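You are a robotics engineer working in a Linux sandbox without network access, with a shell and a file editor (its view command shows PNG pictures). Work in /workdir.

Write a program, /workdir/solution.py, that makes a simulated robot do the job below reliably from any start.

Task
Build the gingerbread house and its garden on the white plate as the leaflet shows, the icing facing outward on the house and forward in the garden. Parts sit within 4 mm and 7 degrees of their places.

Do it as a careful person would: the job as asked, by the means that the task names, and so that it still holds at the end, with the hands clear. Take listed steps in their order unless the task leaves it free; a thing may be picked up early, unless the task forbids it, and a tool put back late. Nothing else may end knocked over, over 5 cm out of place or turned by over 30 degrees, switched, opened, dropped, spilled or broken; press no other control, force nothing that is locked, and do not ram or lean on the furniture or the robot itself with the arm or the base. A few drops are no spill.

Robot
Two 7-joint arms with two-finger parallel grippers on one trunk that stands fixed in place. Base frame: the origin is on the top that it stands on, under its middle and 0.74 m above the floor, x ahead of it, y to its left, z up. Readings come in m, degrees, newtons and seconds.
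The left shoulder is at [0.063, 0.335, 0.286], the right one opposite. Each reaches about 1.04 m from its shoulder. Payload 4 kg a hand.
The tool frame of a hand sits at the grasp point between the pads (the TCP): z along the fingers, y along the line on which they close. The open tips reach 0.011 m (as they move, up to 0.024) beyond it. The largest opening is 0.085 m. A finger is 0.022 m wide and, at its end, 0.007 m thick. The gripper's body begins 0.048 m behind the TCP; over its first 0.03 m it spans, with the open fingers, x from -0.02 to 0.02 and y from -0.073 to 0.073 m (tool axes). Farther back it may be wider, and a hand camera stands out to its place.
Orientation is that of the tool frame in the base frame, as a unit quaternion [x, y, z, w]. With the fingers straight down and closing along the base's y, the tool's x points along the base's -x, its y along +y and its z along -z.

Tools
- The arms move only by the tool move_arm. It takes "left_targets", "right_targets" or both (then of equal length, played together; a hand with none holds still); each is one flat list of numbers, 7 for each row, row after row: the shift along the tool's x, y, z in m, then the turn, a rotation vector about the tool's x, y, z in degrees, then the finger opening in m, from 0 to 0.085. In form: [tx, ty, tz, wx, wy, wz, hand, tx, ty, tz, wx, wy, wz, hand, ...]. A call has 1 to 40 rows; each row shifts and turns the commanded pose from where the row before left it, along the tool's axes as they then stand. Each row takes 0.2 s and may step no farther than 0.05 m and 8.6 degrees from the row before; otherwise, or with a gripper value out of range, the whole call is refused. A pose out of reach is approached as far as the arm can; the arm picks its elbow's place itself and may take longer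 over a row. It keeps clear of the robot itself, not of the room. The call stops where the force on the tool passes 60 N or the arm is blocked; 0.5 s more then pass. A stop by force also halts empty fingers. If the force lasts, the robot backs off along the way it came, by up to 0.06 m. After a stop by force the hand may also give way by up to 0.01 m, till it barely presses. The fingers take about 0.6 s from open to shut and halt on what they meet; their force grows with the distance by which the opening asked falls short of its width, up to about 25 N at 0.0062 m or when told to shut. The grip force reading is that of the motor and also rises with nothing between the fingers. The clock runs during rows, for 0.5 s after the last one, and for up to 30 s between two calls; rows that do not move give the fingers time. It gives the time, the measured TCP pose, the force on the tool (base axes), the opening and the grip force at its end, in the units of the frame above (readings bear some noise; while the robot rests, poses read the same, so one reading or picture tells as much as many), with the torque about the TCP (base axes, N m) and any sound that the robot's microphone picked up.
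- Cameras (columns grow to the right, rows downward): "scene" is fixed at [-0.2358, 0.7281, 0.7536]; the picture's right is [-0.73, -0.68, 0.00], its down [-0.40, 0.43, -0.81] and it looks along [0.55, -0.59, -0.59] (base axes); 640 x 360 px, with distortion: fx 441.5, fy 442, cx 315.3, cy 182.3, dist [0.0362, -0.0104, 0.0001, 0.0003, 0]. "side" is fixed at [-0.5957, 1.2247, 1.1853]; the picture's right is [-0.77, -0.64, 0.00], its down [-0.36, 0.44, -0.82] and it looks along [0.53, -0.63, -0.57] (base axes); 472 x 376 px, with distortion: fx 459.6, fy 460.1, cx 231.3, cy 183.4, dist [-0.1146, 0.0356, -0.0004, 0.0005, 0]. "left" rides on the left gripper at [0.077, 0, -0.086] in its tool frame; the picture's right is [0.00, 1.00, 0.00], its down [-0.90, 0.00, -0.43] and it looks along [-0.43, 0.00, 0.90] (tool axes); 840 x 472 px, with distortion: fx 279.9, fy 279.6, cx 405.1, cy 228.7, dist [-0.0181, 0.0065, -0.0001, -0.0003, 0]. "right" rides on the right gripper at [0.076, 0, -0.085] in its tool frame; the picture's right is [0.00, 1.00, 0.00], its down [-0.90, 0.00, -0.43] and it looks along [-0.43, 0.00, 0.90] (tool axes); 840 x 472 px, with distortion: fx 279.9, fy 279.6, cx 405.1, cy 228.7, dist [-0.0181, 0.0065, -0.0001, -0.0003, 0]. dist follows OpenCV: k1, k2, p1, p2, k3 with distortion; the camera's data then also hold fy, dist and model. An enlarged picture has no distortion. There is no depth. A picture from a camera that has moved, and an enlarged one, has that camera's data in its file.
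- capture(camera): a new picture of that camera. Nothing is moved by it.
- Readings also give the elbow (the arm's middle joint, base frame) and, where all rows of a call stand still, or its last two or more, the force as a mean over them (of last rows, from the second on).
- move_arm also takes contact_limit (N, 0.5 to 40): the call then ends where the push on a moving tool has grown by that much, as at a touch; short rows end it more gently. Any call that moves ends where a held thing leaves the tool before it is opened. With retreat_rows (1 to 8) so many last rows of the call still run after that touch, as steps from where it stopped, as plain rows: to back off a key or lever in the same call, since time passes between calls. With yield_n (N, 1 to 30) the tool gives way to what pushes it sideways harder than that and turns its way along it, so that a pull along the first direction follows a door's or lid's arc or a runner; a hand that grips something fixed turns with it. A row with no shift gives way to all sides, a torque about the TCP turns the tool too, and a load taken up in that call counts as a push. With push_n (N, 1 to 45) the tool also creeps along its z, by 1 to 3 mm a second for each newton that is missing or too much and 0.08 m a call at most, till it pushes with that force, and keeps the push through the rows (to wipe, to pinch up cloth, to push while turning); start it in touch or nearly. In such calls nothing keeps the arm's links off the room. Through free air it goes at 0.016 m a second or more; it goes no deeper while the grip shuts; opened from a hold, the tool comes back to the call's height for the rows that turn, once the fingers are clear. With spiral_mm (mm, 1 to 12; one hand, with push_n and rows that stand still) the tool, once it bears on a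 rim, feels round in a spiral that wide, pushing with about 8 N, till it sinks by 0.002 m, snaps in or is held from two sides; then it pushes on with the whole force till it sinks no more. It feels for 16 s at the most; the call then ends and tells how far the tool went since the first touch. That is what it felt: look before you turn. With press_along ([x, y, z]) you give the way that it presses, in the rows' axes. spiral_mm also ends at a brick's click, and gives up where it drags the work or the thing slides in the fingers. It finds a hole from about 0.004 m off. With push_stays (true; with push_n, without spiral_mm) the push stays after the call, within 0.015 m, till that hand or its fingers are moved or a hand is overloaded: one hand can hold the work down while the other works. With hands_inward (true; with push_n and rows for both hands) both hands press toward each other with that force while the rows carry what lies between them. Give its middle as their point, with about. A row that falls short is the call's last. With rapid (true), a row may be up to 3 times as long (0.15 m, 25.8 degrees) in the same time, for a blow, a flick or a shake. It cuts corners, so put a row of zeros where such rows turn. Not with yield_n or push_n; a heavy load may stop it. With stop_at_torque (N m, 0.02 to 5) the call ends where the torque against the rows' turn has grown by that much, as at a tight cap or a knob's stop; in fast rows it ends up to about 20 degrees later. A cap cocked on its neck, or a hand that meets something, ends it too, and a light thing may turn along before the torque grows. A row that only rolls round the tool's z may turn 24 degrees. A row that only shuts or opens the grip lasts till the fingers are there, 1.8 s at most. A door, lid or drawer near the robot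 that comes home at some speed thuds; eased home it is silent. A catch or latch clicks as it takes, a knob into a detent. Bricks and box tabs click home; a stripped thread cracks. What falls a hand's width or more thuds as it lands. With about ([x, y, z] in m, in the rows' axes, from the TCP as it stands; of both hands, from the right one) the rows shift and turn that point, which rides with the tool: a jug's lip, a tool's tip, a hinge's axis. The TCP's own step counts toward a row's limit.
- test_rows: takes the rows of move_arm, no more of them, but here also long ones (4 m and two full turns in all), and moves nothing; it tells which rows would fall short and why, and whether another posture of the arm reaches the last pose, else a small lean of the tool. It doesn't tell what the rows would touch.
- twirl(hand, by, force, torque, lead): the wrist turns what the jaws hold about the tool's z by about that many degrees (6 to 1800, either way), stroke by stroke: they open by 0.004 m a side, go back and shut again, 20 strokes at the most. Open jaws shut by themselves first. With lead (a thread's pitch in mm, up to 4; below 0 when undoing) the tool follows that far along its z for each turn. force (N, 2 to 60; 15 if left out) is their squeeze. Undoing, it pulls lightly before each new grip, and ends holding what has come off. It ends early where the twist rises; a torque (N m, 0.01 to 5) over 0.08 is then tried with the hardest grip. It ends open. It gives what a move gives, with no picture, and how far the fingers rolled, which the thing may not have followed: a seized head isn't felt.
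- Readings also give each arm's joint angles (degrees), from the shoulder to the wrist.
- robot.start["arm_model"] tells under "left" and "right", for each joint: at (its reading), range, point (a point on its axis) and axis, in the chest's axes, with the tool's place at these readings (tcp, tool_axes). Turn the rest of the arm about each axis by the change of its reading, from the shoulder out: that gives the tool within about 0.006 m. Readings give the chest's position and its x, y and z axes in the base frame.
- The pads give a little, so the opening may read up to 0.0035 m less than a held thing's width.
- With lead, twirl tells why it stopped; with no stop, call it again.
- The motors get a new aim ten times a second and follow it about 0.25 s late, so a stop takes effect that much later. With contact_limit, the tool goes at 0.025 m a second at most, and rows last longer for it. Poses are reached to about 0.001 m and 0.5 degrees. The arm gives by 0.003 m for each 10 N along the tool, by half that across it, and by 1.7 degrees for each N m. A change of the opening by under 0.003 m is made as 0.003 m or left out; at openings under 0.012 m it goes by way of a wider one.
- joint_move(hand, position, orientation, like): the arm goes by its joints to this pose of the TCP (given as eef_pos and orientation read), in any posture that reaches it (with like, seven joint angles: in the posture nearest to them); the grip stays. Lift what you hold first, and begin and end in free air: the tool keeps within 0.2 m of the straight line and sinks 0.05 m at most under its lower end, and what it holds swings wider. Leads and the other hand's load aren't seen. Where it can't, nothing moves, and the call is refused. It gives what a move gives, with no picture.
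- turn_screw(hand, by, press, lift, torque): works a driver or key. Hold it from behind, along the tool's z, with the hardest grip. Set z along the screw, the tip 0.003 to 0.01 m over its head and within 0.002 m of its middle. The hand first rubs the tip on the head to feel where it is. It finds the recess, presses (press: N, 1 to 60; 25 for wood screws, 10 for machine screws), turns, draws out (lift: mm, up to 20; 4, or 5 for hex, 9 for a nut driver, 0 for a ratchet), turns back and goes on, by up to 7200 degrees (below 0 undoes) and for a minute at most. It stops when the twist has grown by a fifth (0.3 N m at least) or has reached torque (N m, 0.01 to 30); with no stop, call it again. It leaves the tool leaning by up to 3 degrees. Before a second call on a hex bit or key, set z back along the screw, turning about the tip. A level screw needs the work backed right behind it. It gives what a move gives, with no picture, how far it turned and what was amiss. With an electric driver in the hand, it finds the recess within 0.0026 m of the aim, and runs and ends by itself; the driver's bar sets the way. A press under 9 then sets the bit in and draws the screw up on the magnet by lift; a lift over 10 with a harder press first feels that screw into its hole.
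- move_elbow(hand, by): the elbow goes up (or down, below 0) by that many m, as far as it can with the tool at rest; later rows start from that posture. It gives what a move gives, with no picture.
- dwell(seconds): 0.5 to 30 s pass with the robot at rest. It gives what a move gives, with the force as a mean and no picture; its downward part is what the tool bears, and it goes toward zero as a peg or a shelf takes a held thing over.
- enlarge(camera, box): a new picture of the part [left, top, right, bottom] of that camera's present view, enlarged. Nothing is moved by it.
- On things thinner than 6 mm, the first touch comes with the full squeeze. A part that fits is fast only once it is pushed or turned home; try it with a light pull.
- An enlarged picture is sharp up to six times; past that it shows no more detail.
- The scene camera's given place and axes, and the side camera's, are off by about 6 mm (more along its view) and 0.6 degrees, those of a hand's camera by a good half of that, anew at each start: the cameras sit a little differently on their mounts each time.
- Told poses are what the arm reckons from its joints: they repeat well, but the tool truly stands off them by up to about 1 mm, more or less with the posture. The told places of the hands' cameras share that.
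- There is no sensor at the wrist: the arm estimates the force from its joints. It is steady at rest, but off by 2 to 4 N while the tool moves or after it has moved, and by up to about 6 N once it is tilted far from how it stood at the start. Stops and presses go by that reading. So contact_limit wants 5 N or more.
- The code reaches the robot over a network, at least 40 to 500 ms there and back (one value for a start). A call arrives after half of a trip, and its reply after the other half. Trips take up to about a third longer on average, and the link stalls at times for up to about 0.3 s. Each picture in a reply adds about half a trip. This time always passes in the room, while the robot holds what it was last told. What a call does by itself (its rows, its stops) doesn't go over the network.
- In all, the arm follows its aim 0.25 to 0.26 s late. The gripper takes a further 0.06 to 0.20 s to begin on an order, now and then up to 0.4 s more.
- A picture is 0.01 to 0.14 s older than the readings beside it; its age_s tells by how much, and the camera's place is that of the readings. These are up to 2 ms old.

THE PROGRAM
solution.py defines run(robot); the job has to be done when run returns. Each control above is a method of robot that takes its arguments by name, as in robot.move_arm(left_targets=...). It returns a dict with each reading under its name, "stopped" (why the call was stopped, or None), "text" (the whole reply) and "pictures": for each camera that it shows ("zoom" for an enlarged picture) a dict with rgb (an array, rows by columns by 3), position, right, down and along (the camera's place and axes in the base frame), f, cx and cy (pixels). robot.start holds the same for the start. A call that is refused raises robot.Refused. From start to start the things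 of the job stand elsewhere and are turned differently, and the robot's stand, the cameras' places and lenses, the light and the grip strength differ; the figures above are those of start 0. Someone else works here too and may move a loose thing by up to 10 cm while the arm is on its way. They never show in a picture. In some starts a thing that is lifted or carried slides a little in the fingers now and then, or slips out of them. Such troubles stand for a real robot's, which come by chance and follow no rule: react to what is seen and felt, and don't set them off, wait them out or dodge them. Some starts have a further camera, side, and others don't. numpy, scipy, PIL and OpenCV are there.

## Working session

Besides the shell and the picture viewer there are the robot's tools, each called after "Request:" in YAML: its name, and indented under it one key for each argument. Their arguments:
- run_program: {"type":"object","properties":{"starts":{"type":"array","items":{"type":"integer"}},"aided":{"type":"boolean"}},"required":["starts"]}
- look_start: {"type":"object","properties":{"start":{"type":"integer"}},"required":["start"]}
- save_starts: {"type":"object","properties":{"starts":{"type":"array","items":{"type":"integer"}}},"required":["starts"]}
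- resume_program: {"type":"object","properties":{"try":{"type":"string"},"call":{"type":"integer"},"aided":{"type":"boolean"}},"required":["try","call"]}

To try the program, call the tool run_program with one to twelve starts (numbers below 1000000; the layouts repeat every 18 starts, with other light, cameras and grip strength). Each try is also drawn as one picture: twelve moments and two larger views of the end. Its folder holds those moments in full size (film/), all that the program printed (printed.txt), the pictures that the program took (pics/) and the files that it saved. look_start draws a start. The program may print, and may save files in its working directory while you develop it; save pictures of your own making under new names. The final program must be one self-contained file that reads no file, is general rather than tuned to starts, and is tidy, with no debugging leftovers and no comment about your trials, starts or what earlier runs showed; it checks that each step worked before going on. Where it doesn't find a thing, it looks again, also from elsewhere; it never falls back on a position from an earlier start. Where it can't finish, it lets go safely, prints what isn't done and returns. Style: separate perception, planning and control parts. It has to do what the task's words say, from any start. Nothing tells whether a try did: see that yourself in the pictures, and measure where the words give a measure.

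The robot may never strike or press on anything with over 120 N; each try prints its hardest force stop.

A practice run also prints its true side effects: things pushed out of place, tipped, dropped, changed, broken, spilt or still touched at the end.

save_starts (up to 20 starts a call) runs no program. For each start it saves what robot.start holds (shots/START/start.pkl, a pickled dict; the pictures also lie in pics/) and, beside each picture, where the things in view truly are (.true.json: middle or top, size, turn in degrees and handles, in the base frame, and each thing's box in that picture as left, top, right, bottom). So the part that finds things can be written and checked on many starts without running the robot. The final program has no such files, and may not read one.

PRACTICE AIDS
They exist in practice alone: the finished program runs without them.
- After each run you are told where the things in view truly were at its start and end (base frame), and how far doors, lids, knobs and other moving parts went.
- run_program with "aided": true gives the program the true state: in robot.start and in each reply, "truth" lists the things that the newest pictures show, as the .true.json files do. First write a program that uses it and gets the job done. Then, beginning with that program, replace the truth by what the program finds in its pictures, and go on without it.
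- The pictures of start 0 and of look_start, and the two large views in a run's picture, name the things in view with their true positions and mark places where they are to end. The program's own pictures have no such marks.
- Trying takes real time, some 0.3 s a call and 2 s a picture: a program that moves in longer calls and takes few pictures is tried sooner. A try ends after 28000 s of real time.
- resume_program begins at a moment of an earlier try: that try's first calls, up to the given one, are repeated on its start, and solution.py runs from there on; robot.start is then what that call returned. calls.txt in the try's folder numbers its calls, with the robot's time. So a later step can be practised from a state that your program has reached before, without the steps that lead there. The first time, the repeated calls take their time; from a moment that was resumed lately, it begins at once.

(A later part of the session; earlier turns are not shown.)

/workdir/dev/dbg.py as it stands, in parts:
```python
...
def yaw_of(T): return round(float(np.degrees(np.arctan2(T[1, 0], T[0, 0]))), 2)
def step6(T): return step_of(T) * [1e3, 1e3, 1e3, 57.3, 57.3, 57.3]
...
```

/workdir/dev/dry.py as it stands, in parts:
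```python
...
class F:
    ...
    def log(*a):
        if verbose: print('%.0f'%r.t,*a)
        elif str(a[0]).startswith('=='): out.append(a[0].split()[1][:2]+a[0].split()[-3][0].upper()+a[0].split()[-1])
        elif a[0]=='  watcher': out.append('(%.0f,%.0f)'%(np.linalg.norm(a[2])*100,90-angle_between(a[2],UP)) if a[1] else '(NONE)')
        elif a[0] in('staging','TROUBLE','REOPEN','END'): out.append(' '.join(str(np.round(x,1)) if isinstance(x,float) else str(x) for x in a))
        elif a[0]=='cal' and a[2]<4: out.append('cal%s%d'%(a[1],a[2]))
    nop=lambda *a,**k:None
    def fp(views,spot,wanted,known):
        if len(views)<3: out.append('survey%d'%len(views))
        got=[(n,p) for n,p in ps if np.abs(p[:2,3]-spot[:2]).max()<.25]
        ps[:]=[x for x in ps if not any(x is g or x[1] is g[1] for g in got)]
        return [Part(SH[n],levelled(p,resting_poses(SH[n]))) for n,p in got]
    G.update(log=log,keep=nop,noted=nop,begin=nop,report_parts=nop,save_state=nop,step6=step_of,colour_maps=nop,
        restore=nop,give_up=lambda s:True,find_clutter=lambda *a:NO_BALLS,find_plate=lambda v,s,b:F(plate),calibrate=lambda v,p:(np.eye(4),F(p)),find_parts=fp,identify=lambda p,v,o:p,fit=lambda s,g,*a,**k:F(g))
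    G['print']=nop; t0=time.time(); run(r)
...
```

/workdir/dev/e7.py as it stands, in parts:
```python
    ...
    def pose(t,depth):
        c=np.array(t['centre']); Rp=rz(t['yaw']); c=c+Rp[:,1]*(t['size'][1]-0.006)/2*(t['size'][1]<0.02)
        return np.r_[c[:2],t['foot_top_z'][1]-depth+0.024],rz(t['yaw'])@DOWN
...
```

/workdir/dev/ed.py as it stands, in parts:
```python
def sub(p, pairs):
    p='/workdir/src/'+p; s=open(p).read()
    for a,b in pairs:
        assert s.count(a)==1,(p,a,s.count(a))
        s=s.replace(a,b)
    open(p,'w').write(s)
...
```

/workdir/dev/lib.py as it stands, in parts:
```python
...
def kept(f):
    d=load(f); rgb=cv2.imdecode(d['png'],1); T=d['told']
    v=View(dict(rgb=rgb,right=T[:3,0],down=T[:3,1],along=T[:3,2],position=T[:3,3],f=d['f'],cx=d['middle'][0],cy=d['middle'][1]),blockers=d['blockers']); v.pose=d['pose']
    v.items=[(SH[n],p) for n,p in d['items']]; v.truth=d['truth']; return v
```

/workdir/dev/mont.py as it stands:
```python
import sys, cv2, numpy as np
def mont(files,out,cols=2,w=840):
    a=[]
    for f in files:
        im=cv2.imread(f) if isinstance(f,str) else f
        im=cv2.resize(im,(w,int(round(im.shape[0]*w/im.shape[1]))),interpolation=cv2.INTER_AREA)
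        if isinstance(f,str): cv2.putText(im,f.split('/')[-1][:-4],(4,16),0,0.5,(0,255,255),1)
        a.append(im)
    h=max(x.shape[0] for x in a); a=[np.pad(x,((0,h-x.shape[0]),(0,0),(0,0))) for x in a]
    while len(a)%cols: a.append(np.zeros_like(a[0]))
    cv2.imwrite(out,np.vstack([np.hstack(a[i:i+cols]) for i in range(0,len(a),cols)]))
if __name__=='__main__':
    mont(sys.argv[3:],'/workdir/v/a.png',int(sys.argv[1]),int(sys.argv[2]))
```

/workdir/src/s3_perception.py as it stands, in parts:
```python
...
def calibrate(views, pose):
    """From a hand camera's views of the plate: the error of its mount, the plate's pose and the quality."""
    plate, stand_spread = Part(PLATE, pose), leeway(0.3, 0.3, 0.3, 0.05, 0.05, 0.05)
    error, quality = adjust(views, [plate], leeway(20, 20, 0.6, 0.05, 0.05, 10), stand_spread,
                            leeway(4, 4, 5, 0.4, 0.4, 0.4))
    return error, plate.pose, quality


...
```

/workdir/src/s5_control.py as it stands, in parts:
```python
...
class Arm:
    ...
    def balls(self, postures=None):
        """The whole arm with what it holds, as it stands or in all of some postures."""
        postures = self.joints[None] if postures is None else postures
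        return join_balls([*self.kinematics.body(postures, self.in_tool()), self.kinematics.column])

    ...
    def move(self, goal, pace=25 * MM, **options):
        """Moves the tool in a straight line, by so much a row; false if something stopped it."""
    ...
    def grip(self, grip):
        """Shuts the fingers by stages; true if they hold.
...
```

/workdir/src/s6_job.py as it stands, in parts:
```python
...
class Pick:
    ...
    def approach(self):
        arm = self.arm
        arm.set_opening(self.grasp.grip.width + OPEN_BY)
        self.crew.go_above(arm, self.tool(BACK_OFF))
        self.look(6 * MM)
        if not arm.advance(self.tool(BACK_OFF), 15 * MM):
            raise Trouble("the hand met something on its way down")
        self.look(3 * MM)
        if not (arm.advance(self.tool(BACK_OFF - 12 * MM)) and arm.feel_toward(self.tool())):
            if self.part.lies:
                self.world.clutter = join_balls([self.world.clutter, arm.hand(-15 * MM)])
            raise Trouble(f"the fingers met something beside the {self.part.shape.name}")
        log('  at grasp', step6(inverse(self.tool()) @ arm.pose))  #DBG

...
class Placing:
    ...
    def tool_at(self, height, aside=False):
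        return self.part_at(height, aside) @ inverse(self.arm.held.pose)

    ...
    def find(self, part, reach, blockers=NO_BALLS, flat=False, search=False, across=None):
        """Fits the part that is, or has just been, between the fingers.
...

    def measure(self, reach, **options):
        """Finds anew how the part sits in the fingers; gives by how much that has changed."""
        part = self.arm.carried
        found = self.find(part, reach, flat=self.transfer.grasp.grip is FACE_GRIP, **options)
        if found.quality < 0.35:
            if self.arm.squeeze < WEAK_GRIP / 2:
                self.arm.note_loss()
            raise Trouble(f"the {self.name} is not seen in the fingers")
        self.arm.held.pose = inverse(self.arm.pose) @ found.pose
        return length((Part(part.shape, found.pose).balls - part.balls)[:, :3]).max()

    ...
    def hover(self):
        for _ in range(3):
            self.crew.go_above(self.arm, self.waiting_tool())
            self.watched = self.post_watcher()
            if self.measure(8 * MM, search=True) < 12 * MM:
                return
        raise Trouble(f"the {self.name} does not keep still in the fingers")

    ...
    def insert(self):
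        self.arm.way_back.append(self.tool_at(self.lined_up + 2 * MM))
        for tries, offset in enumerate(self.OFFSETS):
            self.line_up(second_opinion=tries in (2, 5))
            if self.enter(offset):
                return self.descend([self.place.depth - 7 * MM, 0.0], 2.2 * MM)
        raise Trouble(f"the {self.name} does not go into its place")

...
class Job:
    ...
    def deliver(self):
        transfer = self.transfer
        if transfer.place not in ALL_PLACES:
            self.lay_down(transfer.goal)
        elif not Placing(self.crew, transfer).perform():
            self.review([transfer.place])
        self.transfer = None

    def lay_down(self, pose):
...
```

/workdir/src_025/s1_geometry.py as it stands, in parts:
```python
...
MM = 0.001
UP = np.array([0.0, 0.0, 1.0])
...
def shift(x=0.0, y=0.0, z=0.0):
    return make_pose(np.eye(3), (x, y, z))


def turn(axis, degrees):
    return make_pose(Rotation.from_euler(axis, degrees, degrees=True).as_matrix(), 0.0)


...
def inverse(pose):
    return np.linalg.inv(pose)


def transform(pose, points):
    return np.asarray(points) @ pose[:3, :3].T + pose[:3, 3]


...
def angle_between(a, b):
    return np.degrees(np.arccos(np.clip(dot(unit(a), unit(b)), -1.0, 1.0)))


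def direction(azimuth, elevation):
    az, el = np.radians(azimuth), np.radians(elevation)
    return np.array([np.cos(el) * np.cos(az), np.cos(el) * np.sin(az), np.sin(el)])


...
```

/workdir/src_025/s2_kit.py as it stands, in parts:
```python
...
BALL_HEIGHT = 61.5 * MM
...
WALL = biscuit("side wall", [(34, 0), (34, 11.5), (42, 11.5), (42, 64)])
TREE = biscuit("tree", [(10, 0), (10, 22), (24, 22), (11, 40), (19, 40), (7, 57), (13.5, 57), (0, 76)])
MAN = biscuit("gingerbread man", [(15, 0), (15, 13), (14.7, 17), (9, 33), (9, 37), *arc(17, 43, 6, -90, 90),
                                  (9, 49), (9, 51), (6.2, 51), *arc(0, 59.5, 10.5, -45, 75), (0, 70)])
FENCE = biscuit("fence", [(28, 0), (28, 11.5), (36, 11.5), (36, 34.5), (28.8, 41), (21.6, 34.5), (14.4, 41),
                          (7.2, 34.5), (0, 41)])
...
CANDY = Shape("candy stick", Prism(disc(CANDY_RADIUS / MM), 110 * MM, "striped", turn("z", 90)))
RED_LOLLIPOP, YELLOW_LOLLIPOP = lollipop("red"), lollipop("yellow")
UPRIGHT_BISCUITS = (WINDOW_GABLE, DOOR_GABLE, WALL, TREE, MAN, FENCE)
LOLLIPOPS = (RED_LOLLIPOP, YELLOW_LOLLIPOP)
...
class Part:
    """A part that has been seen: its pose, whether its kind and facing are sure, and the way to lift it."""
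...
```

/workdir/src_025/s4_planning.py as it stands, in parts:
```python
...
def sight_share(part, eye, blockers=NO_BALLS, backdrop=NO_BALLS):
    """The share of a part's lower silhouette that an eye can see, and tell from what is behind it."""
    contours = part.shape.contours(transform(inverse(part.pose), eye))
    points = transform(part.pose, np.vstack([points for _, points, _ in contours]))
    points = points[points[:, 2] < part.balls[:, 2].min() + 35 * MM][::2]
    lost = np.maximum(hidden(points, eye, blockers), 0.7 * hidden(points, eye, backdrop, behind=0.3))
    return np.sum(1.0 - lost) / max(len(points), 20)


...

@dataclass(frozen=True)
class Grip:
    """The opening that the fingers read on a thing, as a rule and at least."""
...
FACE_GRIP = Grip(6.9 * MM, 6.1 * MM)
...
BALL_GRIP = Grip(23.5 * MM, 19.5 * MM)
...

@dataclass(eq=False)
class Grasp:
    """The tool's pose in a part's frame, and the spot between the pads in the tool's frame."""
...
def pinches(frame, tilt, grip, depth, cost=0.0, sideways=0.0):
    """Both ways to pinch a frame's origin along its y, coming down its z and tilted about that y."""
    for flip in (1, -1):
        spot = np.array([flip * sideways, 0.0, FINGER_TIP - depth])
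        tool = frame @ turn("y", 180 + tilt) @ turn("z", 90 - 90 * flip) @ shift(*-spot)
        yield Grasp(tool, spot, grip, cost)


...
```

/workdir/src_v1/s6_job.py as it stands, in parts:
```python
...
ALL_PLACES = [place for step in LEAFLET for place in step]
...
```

```bash
cd /workdir/dev && sed -n 448,480p ../runs/025_start55/log.txt | cut -c1-200; python3 mont.py 2 800 $(sed -n 462,473p ../runs/025_start55/log.txt | grep -o "k[0-9]*_put" | sed 's#^#../runs/025_start55/#; s#$#.jpg#')
```

```text
[ 808 c455] == yellow lollipop by left cost 1.3
[ 825 c462]    > k128_pick
[ 825 c462]   pick look q 0.96 n 48 [ 0.16  0.4   0.01 -0.    0.   -0.  ]
[ 827 c464]    > k129_pick
[ 827 c464]   pick look q 0.92 n 51 [-0.25  0.01  0.02 -0.   -0.   -0.  ]
[ 831 c466]   at grasp [-0.27 -0.05 -0.24  0.01  0.05  0.02]
[ 832 c467]    grip 24.8 -> 25.0 0.0 N
[ 834 c468]    grip 24.1 -> 23.8 0.0 N
[ 836 c469]    grip 22.9 -> 23.8 2.1 N
[ 838 c470]    grip 22.9 -> 23.8 0.2 N
[ 840 c471]    grip 22.9 -> 23.8 1.9 N
[ 842 c472]    grip 22.9 -> 23.8 1.0 N
[ 844 c473]    grip 22.9 -> 23.8 2.0 N
[ 848 c475]   lifted gap 23.8 force 2.2
[ 866 c481]   watcher True [ 0.08 -0.28  0.15]
[ 866 c482]    plate q 0.99 n 171 [ 0.02 -0.32 -0.07 -0.01 -0.01 -0.04]
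[ 866 c483]    plate q 0.00 n 0 [-0.  0.  0.  0.  0. -0.]
[ 866 c483]    > k130_put
[ 866 c483]    > k131_put
[ 866 c483]    part q 0.68 [(58, 97), (82, 109)] [-15.75   9.42   2.46  11.08  10.36  -1.88] from seat [-16.06   9.81 153.6   11.31  10.29  -1.73]
[ 880 c488]   watcher True [0.18 0.1  0.16]
[ 880 c489]    plate q 0.98 n 169 [ 0.48 -0.27  0.12  0.01 -0.01  0.02]
[ 880 c490]    plate q 0.00 n 0 [-0.  0.  0.  0.  0. -0.]
[ 880 c490]    > k132_put
[ 880 c490]    > k133_put
[ 880 c490]    part q 0.69 [(48, 48), (15, 43)] [ 21.06  15.08   7.48  13.72 -21.38   6.89] from seat [ 20.35  15.3  158.23  13.6  -21.36   6.8 ]
[ 887 c493] REFUSED joint_move it found no way there; nothing moved {'position': array([ 0.17, -0.01,  0.23]), 'like': array([ 104.31,   20.49,    0.  ,  113.67,   41.41,   68.11, -109.12])}
[ 902 c499] REFUSED joint_move it found no way there; nothing moved {'position': array([ 0.17, -0.01,  0.23]), 'like': array([ 104.31,   20.49,    0.  ,  113.67,   41.41,   68.11, -109.12])}
[ 914 c504] REFUSED joint_move it found no way there; nothing moved {'position': array([ 0.17, -0.01,  0.23]), 'like': array([ 104.31,   20.49,    0.  ,  113.67,   41.41,   68.11, -109.12])}
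[ 916 c506] REFUSED joint_move it found no way there; nothing moved {'position': array([ 0.17, -0.01,  0.23]), 'like': array([ 104.31,   20.49,    0.  ,  113.67,   41.41,   68.11, -109.12])}
[ 916 c506] TROUBLE the left arm has no free way
[ 931 c513]    > k134_view
[ 931 c513] plate [282.66 -33.26  16.  ] -179.72 0.9844155844155844
```

View /workdir/v/a.png

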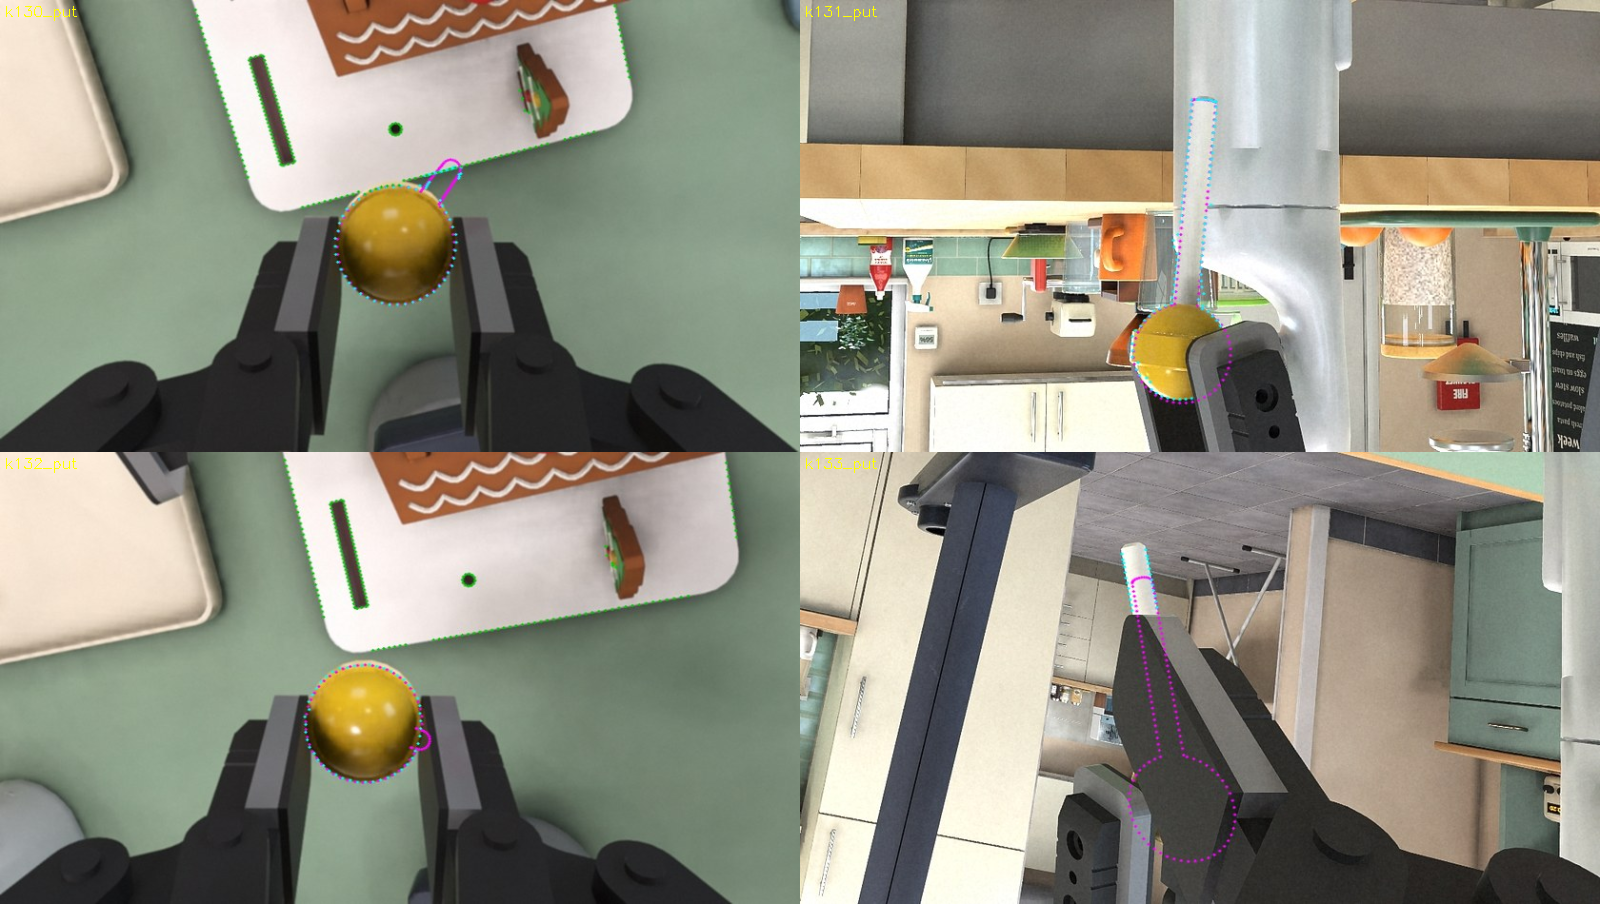

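```bash
cd /workdir/dev && cat > /tmp/t.py <<'E'
import sys; sys.path.insert(0,'/workdir/dev')
from lib import *
p=Part(YELLOW_LOLLIPOP,shift(z=0.02))
for tilt in (0,15,25,35):
    for g in pinches(shift(z=BALL_HEIGHT),tilt,BALL_GRIP,6*MM):
        eye=transform(p.pose@g.tool,np.array([0.077,0,-0.086]))
        print(tilt,'angle %.0f'%angle_between(eye-transform(p.pose,np.array([0,0,BALL_HEIGHT])),UP),'share %.2f'%sight_share(p,eye))
E
python3 /tmp/t.py; grep -h -A28 "== .* lollipop" ../runs/02[45]_*/log.txt | grep "== \|part q" | cut -c1-130 | awk '/==/{printf "\n%s ", substr($0,index($0,"=="))} /part q/{s=substr($0,index($0,"part q")); printf " | %s", substr(s,8,index(s,")]")-6)}' | head -80
```

```text
0 angle 37 share 1.00
0 angle 37 share 1.00
15 angle 22 share 1.00
15 angle 52 share 1.00
25 angle 12 share 0.00
25 angle 62 share 1.00
35 angle 2 share 0.00
35 angle 72 share 1.00

== yellow lollipop by left cost 1.3  | 0.84 [(94, 116), (89, 101)] | 0.88 [(102, 113), (70, 82)]
== red lollipop by right cost 10.6 
== red lollipop by right cost 8.5  | 0.65 [(74, 114), (63, 96)] | 0.82 [(88, 115), (75, 84)]
== yellow lollipop by left cost 1.2  | 0.77 [(68, 98), (84, 99)]
== red lollipop by right cost 6.6 
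== red lollipop by left cost 9.2  | 0.76 [(63, 81), (76, 103)] | 0.81 [(69, 84), (78, 97)]
== yellow lollipop by left cost 1.3  | 0.84 [(91, 114), (88, 99)] | 0.86 [(89, 113), (78, 82)] | 0.85 [(93, 114), (75, 83)]
== red lollipop by right cost 4.7 
== red lollipop by right cost 8.0  | 0.83 [(95, 120), (90, 104)] | 0.82 [(88, 119), (93, 102)] | 0.80 [(88, 117), (89, 103)]
== yellow lollipop by right cost 1.2  | 0.82 [(48, 55), (81, 103)] | 0.78 [(48, 58), (73, 97)]
== red lollipop by right cost 10.3 
== red lollipop by left cost 8.4  | 0.79 [(76, 109), (89, 99)]
== yellow lollipop by left cost 0.3  | 0.85 [(92, 108), (82, 96)] | 0.91 [(95, 107), (74, 78)] | 0.91 [(95, 108), (70, 73)]
== red lollipop by right cost 6.3 
== red lollipop by right cost 8.3  | 0.80 [(87, 121), (88, 99)] | 0.79 [(83, 120), (88, 97)] | 0.82 [(91, 120), (87, 97)]
== yellow lollipop by left cost 0.3  | 0.80 [(77, 93), (83, 108)] | 0.65 [(64, 96), (63, 99)] | 0.61 [(61, 98), (59, 98)]
== red lollipop by right cost 9.5 
== red lollipop by right cost 11.8  | 0.83 [(93, 119), (89, 100)] | 0.79 [(90, 115), (79, 100)]
== yellow lollipop by left cost 1.1  | 0.93 [(102, 110), (95, 102)] | 0.94 [(102, 109), (90, 96)]
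== red lollipop by right cost 17.2 
== red lollipop by right cost 8.3  | 0.80 [(86, 120), (94, 104)] | 0.84 [(96, 121), (93, 104)]
== yellow lollipop by right cost 1.1  | 0.86 [(84, 97), (85, 100)] | 0.83 [(80, 97), (72, 86)]
== red lollipop by left cost 12.3  | 0.81 [(36, 53), (99, 113)] | 0.81 [(36, 53), (99, 114)]
== yellow lollipop by left cost 0.3  | 0.88 [(94, 107), (89, 100)]
== red lollipop by right cost 8.8  | 0.72 [(58, 84), (73, 99)] | 0.82 [(60, 85), (91, 99)]
== yellow lollipop by left cost 0.9  | 0.87 [(69, 84), (86, 95)] | 0.78 [(68, 85), (57, 76)] | 0.76 [(59, 86), (62, 74)]
== red lollipop by left cost 4.6 
== red lollipop by left cost 10.5  | 0.81 [(95, 121), (85, 102)] | 0.78 [(84, 121), (88, 100)] | 0.83 [(95, 121), (88, 100)]
== yellow lollipop by left cost 1.2  | 0.88 [(94, 109), (89, 100)] | 0.92 [(103, 109), (85, 95)] | 0.94 [(102, 109), (87, 93)]
== red lollipop by right cost 7.4 
== red lollipop by right cost 8.9 
== red lollipop by right cost 8.7 
== red lollipop by right cost 7.5 
== red lollipop by right cost 8.8  | 0.67 [(80, 117), (65, 99)] | 0.78 [(83, 117), (85, 98)] | 0.80 [(89, 120), (86, 99)]
== yellow lollipop by left cost 0.3  | 0.85 [(96, 109), (79, 96)] | 0.90 [(94, 109), (69, 72)]
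== red lollipop by left cost 5.3 
== red lollipop by left cost 8.5  | 0.81 [(91, 121), (90, 103)] | 0.82 [(94, 120), (89, 102)] | 0.83 [(98, 119), (87, 103)]
== yellow lollipop by left cost 1.3  | 0.68 [(58, 97), (82, 109)] | 0.69 [(48, 48), (15, 43)]
== yellow lollipop by left cost 0.3  | 0.82 [(71, 100), (99, 107)] | 0.86 [(80, 98), (89, 98)]
== red lollipop by right cost 8.8  | 0.71 [(57, 79), (69, 99)] | 0.88 [(69, 81), (90, 100)] | 0.83 [(63, 79), (84, 99)]
== yellow lollipop by left cost 0.9  | 0.84 [(80, 99), (85, 97)] | 0.76 [(68, 101), (63, 71)]
== yellow lollipop by left cost 0.3  | 0.81 [(89, 105), (77, 100)] | 0.80 [(87, 105), (67, 87)]
== red lollipop by right cost 6.4 
== red lollipop by right cost 15.2 
== red lollipop by left cost 10.3  | 0.77 [(88, 120), (83, 101)] | 0.79 [(86, 121), (88, 100)] | 0.79 [(90, 119), (83, 99)]
== yellow lollipop by left cost 1.2  | 0.86 [(96, 117), (82, 91)] | 0.90 [(102, 117), (54, 56)]
== red lollipop by right cost 4.9 
== red lollipop by right cost 7.6 
== red lollipop by right cost 8.4  | 0.64 [(77, 117), (60, 98)] | 0.83 [(93, 118), (88, 99)] | 0.81 [(90, 120), (88, 99)]
== yellow lollipop by left cost 1.9  | 0.70 [(56, 86), (72, 97)] | 0.84 [(72, 90), (72, 81)]
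== red lollipop by right cost 8.8  | 0.76 [(82, 119), (87, 104)] | 0.85 [(101, 120), (91, 105)]
== yellow lollipop by left cost 0.2  | 0.79 [(80, 105), (81, 98)] | 0.83 [(86, 106), (70, 81)]
== red lollipop by right cost 4.4 
== red lollipop by right cost 9.3 
== red lollipop by right cost 7.6 
== red lollipop by right cost 8.4  | 0.74 [(56, 81), (77, 99)] | 0.83 [(59, 81), (90, 98)]
== yellow lollipop by left cost 1.1  | 0.77 [(66, 89), (61, 77)] | 0.80 [(64, 91), (63, 68)] | 0.79 [(69, 92), (56, 66)]
== red lollipop by left cost 11.4  | 0.55 [(83, 121), (38, 99)] | 0.87 [(103, 121), (88, 99)]
== yellow lollipop by left cost 1.2  | 0.86 [(97, 115), (84, 96)] | 0.89 [(98, 115), (66, 70)]
== red lollipop by right cost 4.5 
== red lollipop by right cost 8.0  | 0.81 [(90, 119), (88, 102)] | 0.83 [(87, 118), (94, 99)] | 0.81 [(88, 117), (90, 102)]
== yellow lollipop by left cost 1.9  | 0.70 [(42, 86), (84, 94)] | 0.83 [(68, 87), (71, 81)] | 0.83 [(65, 87), (73, 80)]
== red lollipop by right cost 9.6  | 0.69 [(53, 81), (69, 96)] | 0.69 [(62, 84), (60, 92)] | 0.73 [(64, 83), (64, 92)]
== yellow lollipop by left cost 0.2  | 0.78 [(86, 110), (78, 101)] | 0.88 [(95, 109), (77, 86)]
== red lollipop by right cost 4.4 
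== red lollipop by right cost 8.7 
== red lollipop by right cost 8.7  | 0.74 [(93, 117), (68, 100)] | 0.77 [(84, 118), (82, 97)] | 0.82 [(86, 114), (87, 98)]
== yellow lollipop by left cost 1.1  | 0.81 [(95, 117), (87, 107)] | 0.85 [(96, 117), (90, 103)]
== red lollipop by right cost 11.2 
== red lollipop by left cost 10.8 
== red lollipop by right cost 8.9  | 0.66 [(83, 121), (64, 101)] | 0.82 [(95, 121), (89, 104)]
== yellow lollipop by left cost 1.3  | 0.72 [(26, 56), (91, 106)] | 0.78 [(47, 58), (78, 103)]
== red lollipop by left cost 11.8 
== red lollipop by right cost 10.0  | 0.67 [(51, 82), (72, 102)] | 0.78 [(66, 83), (77, 101)] | 0.76 [(62, 84), (79, 101)]
```

```bash
cd /workdir/dev && cat > /tmp/t.py <<'E'
import sys; sys.path.insert(0,'/workdir/dev')
from lib import *
def n(part,eye):
    contours = part.shape.contours(transform(inverse(part.pose), eye))
    points = transform(part.pose, np.vstack([points for _, points, _ in contours]))
    return len(points[points[:, 2] < part.balls[:, 2].min() + 35 * MM][::2])
p=Part(YELLOW_LOLLIPOP,shift(z=0.02))
print([(a,n(p,transform(p.pose,np.array([0,0,BALL_HEIGHT]))+0.129*direction(0,90-a))) for a in range(10,75,4)])
for s in (TREE,MAN,FENCE,WALL,CANDY):
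    p=Part(s,shift(z=.02)); print(s.name,[n(p,p.centre+d*direction(az,el)) for az,el,d in ((0,55,.14),(0,30,.3),(90,30,.3),(45,50,.3))])
E
python3 /tmp/t.py
```

```text
[(10, 0), (14, 5), (18, 14), (22, 20), (26, 25), (30, 28), (34, 30), (38, 30), (42, 30), (46, 30), (50, 30), (54, 30), (58, 30), (62, 30), (66, 30), (70, 30), (74, 30)]
tree [25, 23, 37, 32]
gingerbread man [20, 20, 30, 25]
fence [28, 24, 44, 43]
side wall [20, 20, 38, 40]
candy stick [81, 81, 81, 81]
```

```bash
cd /workdir/dev && python3 - <<'E'
from ed import *
sub('s4_planning.py',[
("    return np.sum(1.0 - lost) / max(len(points), 20)","    return np.sum(1.0 - lost) / max(len(points), 28 if part.shape in LOLLIPOPS else 20)"),
("@dataclass\nclass Transfer:","@dataclass(eq=False)\nclass Transfer:"),
])
sub('s6_job.py',[
('''    def measure(self, reach, **options):
        """Finds anew how the part sits in the fingers; gives by how much that has changed."""
        part = self.arm.carried
        found = self.find(part, reach, flat=self.transfer.grasp.grip is FACE_GRIP, **options)
''','''    def measure(self, reach, search=False, second_opinion=False):
        """Finds anew how the part sits in the fingers; gives by how much that has changed."""
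        part = self.arm.carried
        blind = sight_share(part, self.arm.eye) < 0.4
        across = self.watcher.eye if blind else self.arm.eye if second_opinion else None
        found = self.find(part, reach, flat=self.transfer.grasp.grip is FACE_GRIP, search=search, across=across)
'''),
('''        arm = self.arm
        for _ in range(3):
            arm.move(self.tool_at(self.lined_up), 4 * MM)
            blind = sight_share(arm.carried, arm.eye) < 0.35
            across = self.watcher.eye if blind else arm.eye if second_opinion else None
            if self.measure(3 * MM, across=across) < 2.5 * MM:
''','''        for _ in range(3):
            self.arm.move(self.tool_at(self.lined_up), 4 * MM)
            if self.measure(3 * MM, second_opinion=second_opinion) < 2.5 * MM:
'''),
('''        transfer = self.transfer
        if transfer.place not in ALL_PLACES:
            self.lay_down(transfer.goal)
''','''        """Brings the held part to its place. After several setbacks, one that can lie is put back for a new grip."""
        transfer = self.transfer
        setbacks = self.world.failed.count(transfer)
        if setbacks == 2:
            transfer.arm.held.pose = inverse(transfer.grasp.tool)
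        if setbacks > 3 and transfer.part.shape not in UPRIGHT_BISCUITS:
            self.lay_down(transfer.part.pose)
        elif transfer.place not in ALL_PLACES:
            self.lay_down(transfer.goal)
'''),
])
E
sed -i 's/calibrate=lambda v,p:(np.eye(4),F(p))/calibrate=lambda v,p:(np.eye(4),p,1),reconcile=nop/; s/def fp(views,spot,wanted,known):/def fp(views,spot,wanted,known,least=None):\n        if least: return []/' dry.py
cat > caltest.py <<'E'
exec(open('perview.py').read().split("if __name__")[0])
for run in sorted(glob.glob('../runs/025_*'))[:8]:
    files=[];plate=None
    for l in open(run+'/log.txt'):
        m=re.search(r'> (k\d+_view)',l)
        if m: files.append(run+'/'+m.group(1)+'.pkl')
        m=re.search(r'\] plate \[(.*?)\] (\S+)',l)
        if m: plate=shift(*np.array(m.group(1).split(),float)*MM)@turn('z',float(m.group(2))); files=[]
        if '] cal' in l:
            vs=[kept(f) for f in files]; files=[]
            for v in vs: v.pose=v.told
            e,p,q=calibrate(vs,plate); print(l.strip()[10:150]); print('        ',p[:3,3]/MM,yaw_of(p),q,step6(e))
            if 'right' in l: break
E
python3 caltest.py & python3 dry.py 0 1 2 3 4 5 > /tmp/d0; wait; cat /tmp/d0
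```

```text
 cal left 4 [282.61 -33.89  15.97] -179.92 0.9894638983576077 [ 0.57  1.17 -3.75  0.58 -0.22 -0.13]
         [282.61 -33.89  15.97] -179.9201945033931 0.9894638983576077 [ 0.57  1.17 -3.75  0.58 -0.22 -0.13]
 cal right 4 [283.13 -33.09  15.42] -179.74 0.9918648310387985 [ 3.44 -0.3  -1.33 -0.22 -0.2   0.21]
         [283.13 -33.09  15.42] -179.74455437557558 0.9918648310387985 [ 3.44 -0.3  -1.33 -0.22 -0.2   0.21]
 cal left 4 [262.78  -7.01  16.22] -86.27 1.0 [ 0.16 -1.54  4.32  0.15  0.01  0.05]
         [262.78  -7.01  16.22] -86.2665353317039 1.0 [ 0.16 -1.54  4.32  0.15  0.01  0.05]
 cal right 4 [261.75  -6.4   15.72] -86.24 1.0 [-2.91  1.08  3.51  0.07 -0.01 -0.39]
         [261.75  -6.4   15.72] -86.23586140208279 1.0 [-2.92  1.08  3.51  0.07 -0.01 -0.39]
 cal left 4 [267.74  19.69  16.41] 6.48 1.0 [-0.45 -1.32  8.01 -0.06  0.13  0.3 ]
         [267.74  19.69  16.41] 6.478574258493687 1.0 [-0.45 -1.32  8.01 -0.06  0.13  0.3 ]
 cal right 4 [268.87  19.85  15.93] 6.64 0.9900417603597815 [ 1.43  2.53  3.61 -0.15 -0.23 -0.06]
         [268.87  19.85  15.93] 6.636279692843108 0.9900417603597815 [ 1.43  2.53  3.61 -0.15 -0.23 -0.06]
 cal left 4 [308.94 -17.55  16.29] -87.4 1.0 [ 1.87  0.72 -0.43  0.06  0.2  -0.11]
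         [308.94 -17.55  16.29] -87.39937026249754 1.0 [ 1.87  0.72 -0.43  0.06  0.2  -0.11]
 cal right 4 [308.12 -18.56  15.92] -87.31 1.0 [-1.96  0.37  4.76 -0.13 -0.19 -0.53]
         [308.12 -18.56  15.92] -87.31060443929503 1.0 [-1.96  0.37  4.76 -0.13 -0.19 -0.53]
 cal left 4 [228.5   -2.38  16.04] 103.15 0.9895255699322243 [ 1.72 -2.3   4.09 -0.11 -0.34  0.12]
         [228.5   -2.38  16.04] 103.15315626912373 0.9895255699322243 [ 1.72 -2.3   4.09 -0.11 -0.34  0.12]
 cal right 4 [229.02  -2.09  15.72] 103.03 1.0 [ 4.07 -3.15  4.11  0.18 -0.22  0.26]
         [229.02  -2.09  15.72] 103.03492499401825 1.0 [ 4.07 -3.15  4.11  0.18 -0.22  0.26]
 cal left 4 [273.57   7.92  16.08] -81.98 1.0 [ 0.67 -1.6  -7.25  0.03  0.02 -0.09]
         [273.57   7.92  16.08] -81.97912653002356 1.0 [ 0.67 -1.6  -7.25  0.03  0.02 -0.09]
 cal right 4 [273.98   7.09  15.75] -81.88 0.9915775834143181 [ 1.5   3.29  6.32  0.2  -0.07  0.27]
         [273.98   7.09  15.75] -81.88191852216023 0.9915775834143181 [ 1.5   3.29  6.32  0.2  -0.07  0.27]
 cal left 4 [299.13 -40.08  16.  ] -2.09 0.9891774891774892 [ 4.36 -1.84 -2.11  0.11 -0.15  0.02]
         [299.13 -40.08  16.  ] -2.094037001889504 0.9891774891774892 [ 4.36 -1.84 -2.11  0.11 -0.15  0.02]
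 cal right 4 [299.41 -39.16  15.79] -1.93 0.9910549043800123 [ 1.8   0.41 -5.47  0.12 -0.03 -0.14]
         [299.41 -39.16  15.79] -1.9308131239454616 0.9910549043800123 [ 1.8   0.41 -5.47  0.12 -0.03 -0.14]
 cal left 4 [263.57 -48.84  16.22] -91.22 1.0 [-0.32 -3.55  2.01 -0.43 -0.05  0.14]
         [263.57 -48.84  16.22] -91.2201753862795 1.0 [-0.32 -3.55  2.01 -0.43 -0.05  0.14]
 cal right 4 [262.59 -49.58  15.74] -91.06 1.0 [-1.45 -0.12  1.1  -0.2   0.39 -0.18]
         [262.59 -49.59  15.74] -91.05555169411574 1.0 [-1.45 -0.12  1.1  -0.2   0.39 -0.18]
0 wiL1.2 (26,38) siR4.5 (33,28) siR11.6 (33,38) doL0.3 (33,48) roR3.9 (40,28) roL4.9 (33,28) caL3.4 (26,28) trL1.1 (26,38) trR2.0 (26,38) yeL1.1 (33,28) staging 15.0 [8.32 8.37 8.88 8.92] reR7.2 reR8.3 (33,28) feL2.8 (33,28) feR4.0 (33,48) giR7.2 (33,28) END [] | sim 1045 calls 496 pics 195 cpu 48
1 wiL1.3 (26,38) siR1.8 (26,38) siR3.2 (33,48) doL0.2 (26,38) roR4.1 (26,38) roR4.5 (26,28) caR2.2 (26,28) trR1.4 (26,38) trR2.5 (33,28) yeR1.5 (33,28) reL9.9 (26,48) feL3.0 (33,48) feL3.2 (33,28) giR1.0 (33,48) END [] | sim 936 calls 446 pics 190 cpu 16
2 wiL1.2 (33,48) siR1.8 (26,38) siL3.7 (26,38) doL0.3 (26,38) roR3.9 (33,28) roR4.3 (26,28) caL3.5 (26,28) trR0.2 (26,38) trR0.3 (26,38) yeL0.3 (26,38) reR10.5 (26,38) feL2.7 (33,48) feR3.0 (33,48) giR1.4 (33,38) END [] | sim 997 calls 476 pics 190 cpu 17
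3 wiL1.0 (26,38) siR1.1 (26,38) siL3.6 (33,38) doL0.7 (26,38) roR4.2 (26,28) roR4.8 (26,28) caR7.4 (26,28) trR0.3 (26,38) trR0.4 (33,28) yeL2.1 (33,28) staging 15.7 [10.58 11.18 11.42 11.48] reL4.7 reL10.6 (33,38) feL2.9 (26,38) feL3.0 (33,28) giR1.3 (26,38) END [] | sim 1028 calls 487 pics 195 cpu 61
4 wiL1.2 (33,58) siR1.8 (26,38) siL3.8 (26,38) doL0.3 (33,48) roR4.1 (33,58) roR4.1 (26,28) caR3.2 (26,28) trR0.1 (33,48) trR0.2 (33,48) yeL1.2 (33,48) staging 11.6 [8.5  8.57 9.08 9.13] reR4.7 reR8.5 (33,28) feL2.7 (33,48) feR3.3 (33,48) giR1.1 (26,38) END [] | sim 988 calls 479 pics 195 cpu 57
5 wiL1.2 (33,48) siR1.8 (26,38) siL3.8 (26,38) doL0.3 (26,38) roR4.1 (33,28) roR4.3 (26,38) caR3.4 (26,28) trR0.2 (33,48) trR1.1 (33,58) yeL0.8 (26,38) staging 100.0 [9.34 9.41 9.58 9.62] reL14.1 reR9.4 (26,38) feL2.7 (33,48) feR2.9 (33,48) giR1.3 (33,28) END [] | sim 1035 calls 493 pics 195 cpu 58
```

```bash
cd /workdir && ls runs/025_start82 | grep -v "^k[0-9]" ; ls runs/025_start82/film runs/025_start82/pics | head -30; cat runs/025_start82/printed.txt; python3 dev/build.py; cat dev/build.py; awk 'length>120' solution.py | grep -v DBG | head
```

```text
calls.txt
film
film.png
log.txt
pics
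printed.txt
solution.py
state01_c100.pkl
state02_c149.pkl
state03_c191.pkl
state04_c238.pkl
state05_c285.pkl
state06_c333.pkl
state07_c493.pkl
state08_c562.pkl
state09_c610.pkl
state10_c664.pkl
state10_c765.pkl
state11_c820.pkl
state12_c868.pkl
state13_c957.pkl
state14_c1006.pkl
runs/025_start82/film:
00_0s.png
01_52s.png
02_108s.png
03_176s.png
04_274s.png
05_424s.png
06_661s.png
07_815s.png
08_1004s.png
09_1256s.png
10_1566s.png
11_1842s.png

runs/025_start82/pics:
000_left.json
000_left.png
000_right.json
000_right.png
000_scene.json
000_scene.png
000_side.json
000_side.png
009_zoom.json
009_zoom.png
013_zoom.json
013_zoom.png
017_zoom.json
017_zoom.png
021_zoom.json
Setback: the candy stick is not where it was
Setback: the fingers met something beside the red lollipop
Setback: no fence was found
The house and its garden are built.
2139 lines
import glob, sys, re
src=''.join(open(f).read() for f in sorted(glob.glob('/workdir/src/s[0-9]*.py')))
if 'final' in sys.argv:
    src=''.join(l for l in src.splitlines(True) if not l.rstrip().endswith('#DBG')).rstrip()+'\n'
else:
    src+=open('/workdir/dev/dbg.py').read()
    for a in sys.argv[1:]: src+=open(a).read()
compile(src,'solution.py','exec')
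open('/workdir/solution.py','w').write(src); print(len(src.splitlines()),'lines')
        if any(w in line for w in ('sound', 'thud', 'crack', 'click', 'snap', 'short', 'reach')) and _D['calls']: log('TEXT', line[:300])
                    log('REFUSED', name, str(e)[:300], {k: np.round(v, 3) for k, v in kw.items() if k in ('position', 'like')}); raise
    pickle.dump(dict(png=cv2.imencode('.png', rgb)[1], pose=view.pose, told=view.told, f=view.f, middle=view.middle, blockers=view.blockers,
    dots = lambda P, c: [cv2.circle(im, tuple(int(v) for v in np.clip(u, -1e6, 1e6)), 14, c, -1, cv2.LINE_AA, 4) for u in np.round(view.project(P) * 16)]
    for p in parts: log('   found', p.shape.name, p.centre * 1e3, yaw_of(p.pose), 'q %.2f' % getattr(p, 'quality', 0), p.sure)
    pickle.dump(dict(calls=_D['calls'], plates={a.side: p for a, p in w.plates.items()}, loose=[(p.shape.name, p.pose, p.sure) for p in w.loose],
                     arms={a.side: (a.mount, a.correction, a.opening, a.kinematics.__dict__) for a in w.arms}), open('state%02d_c%d.pkl' % (len(w.built), _D['calls']), 'wb'))
```

```bash
cd /workdir && cp -r src src_026
```

```text
(no output)
```

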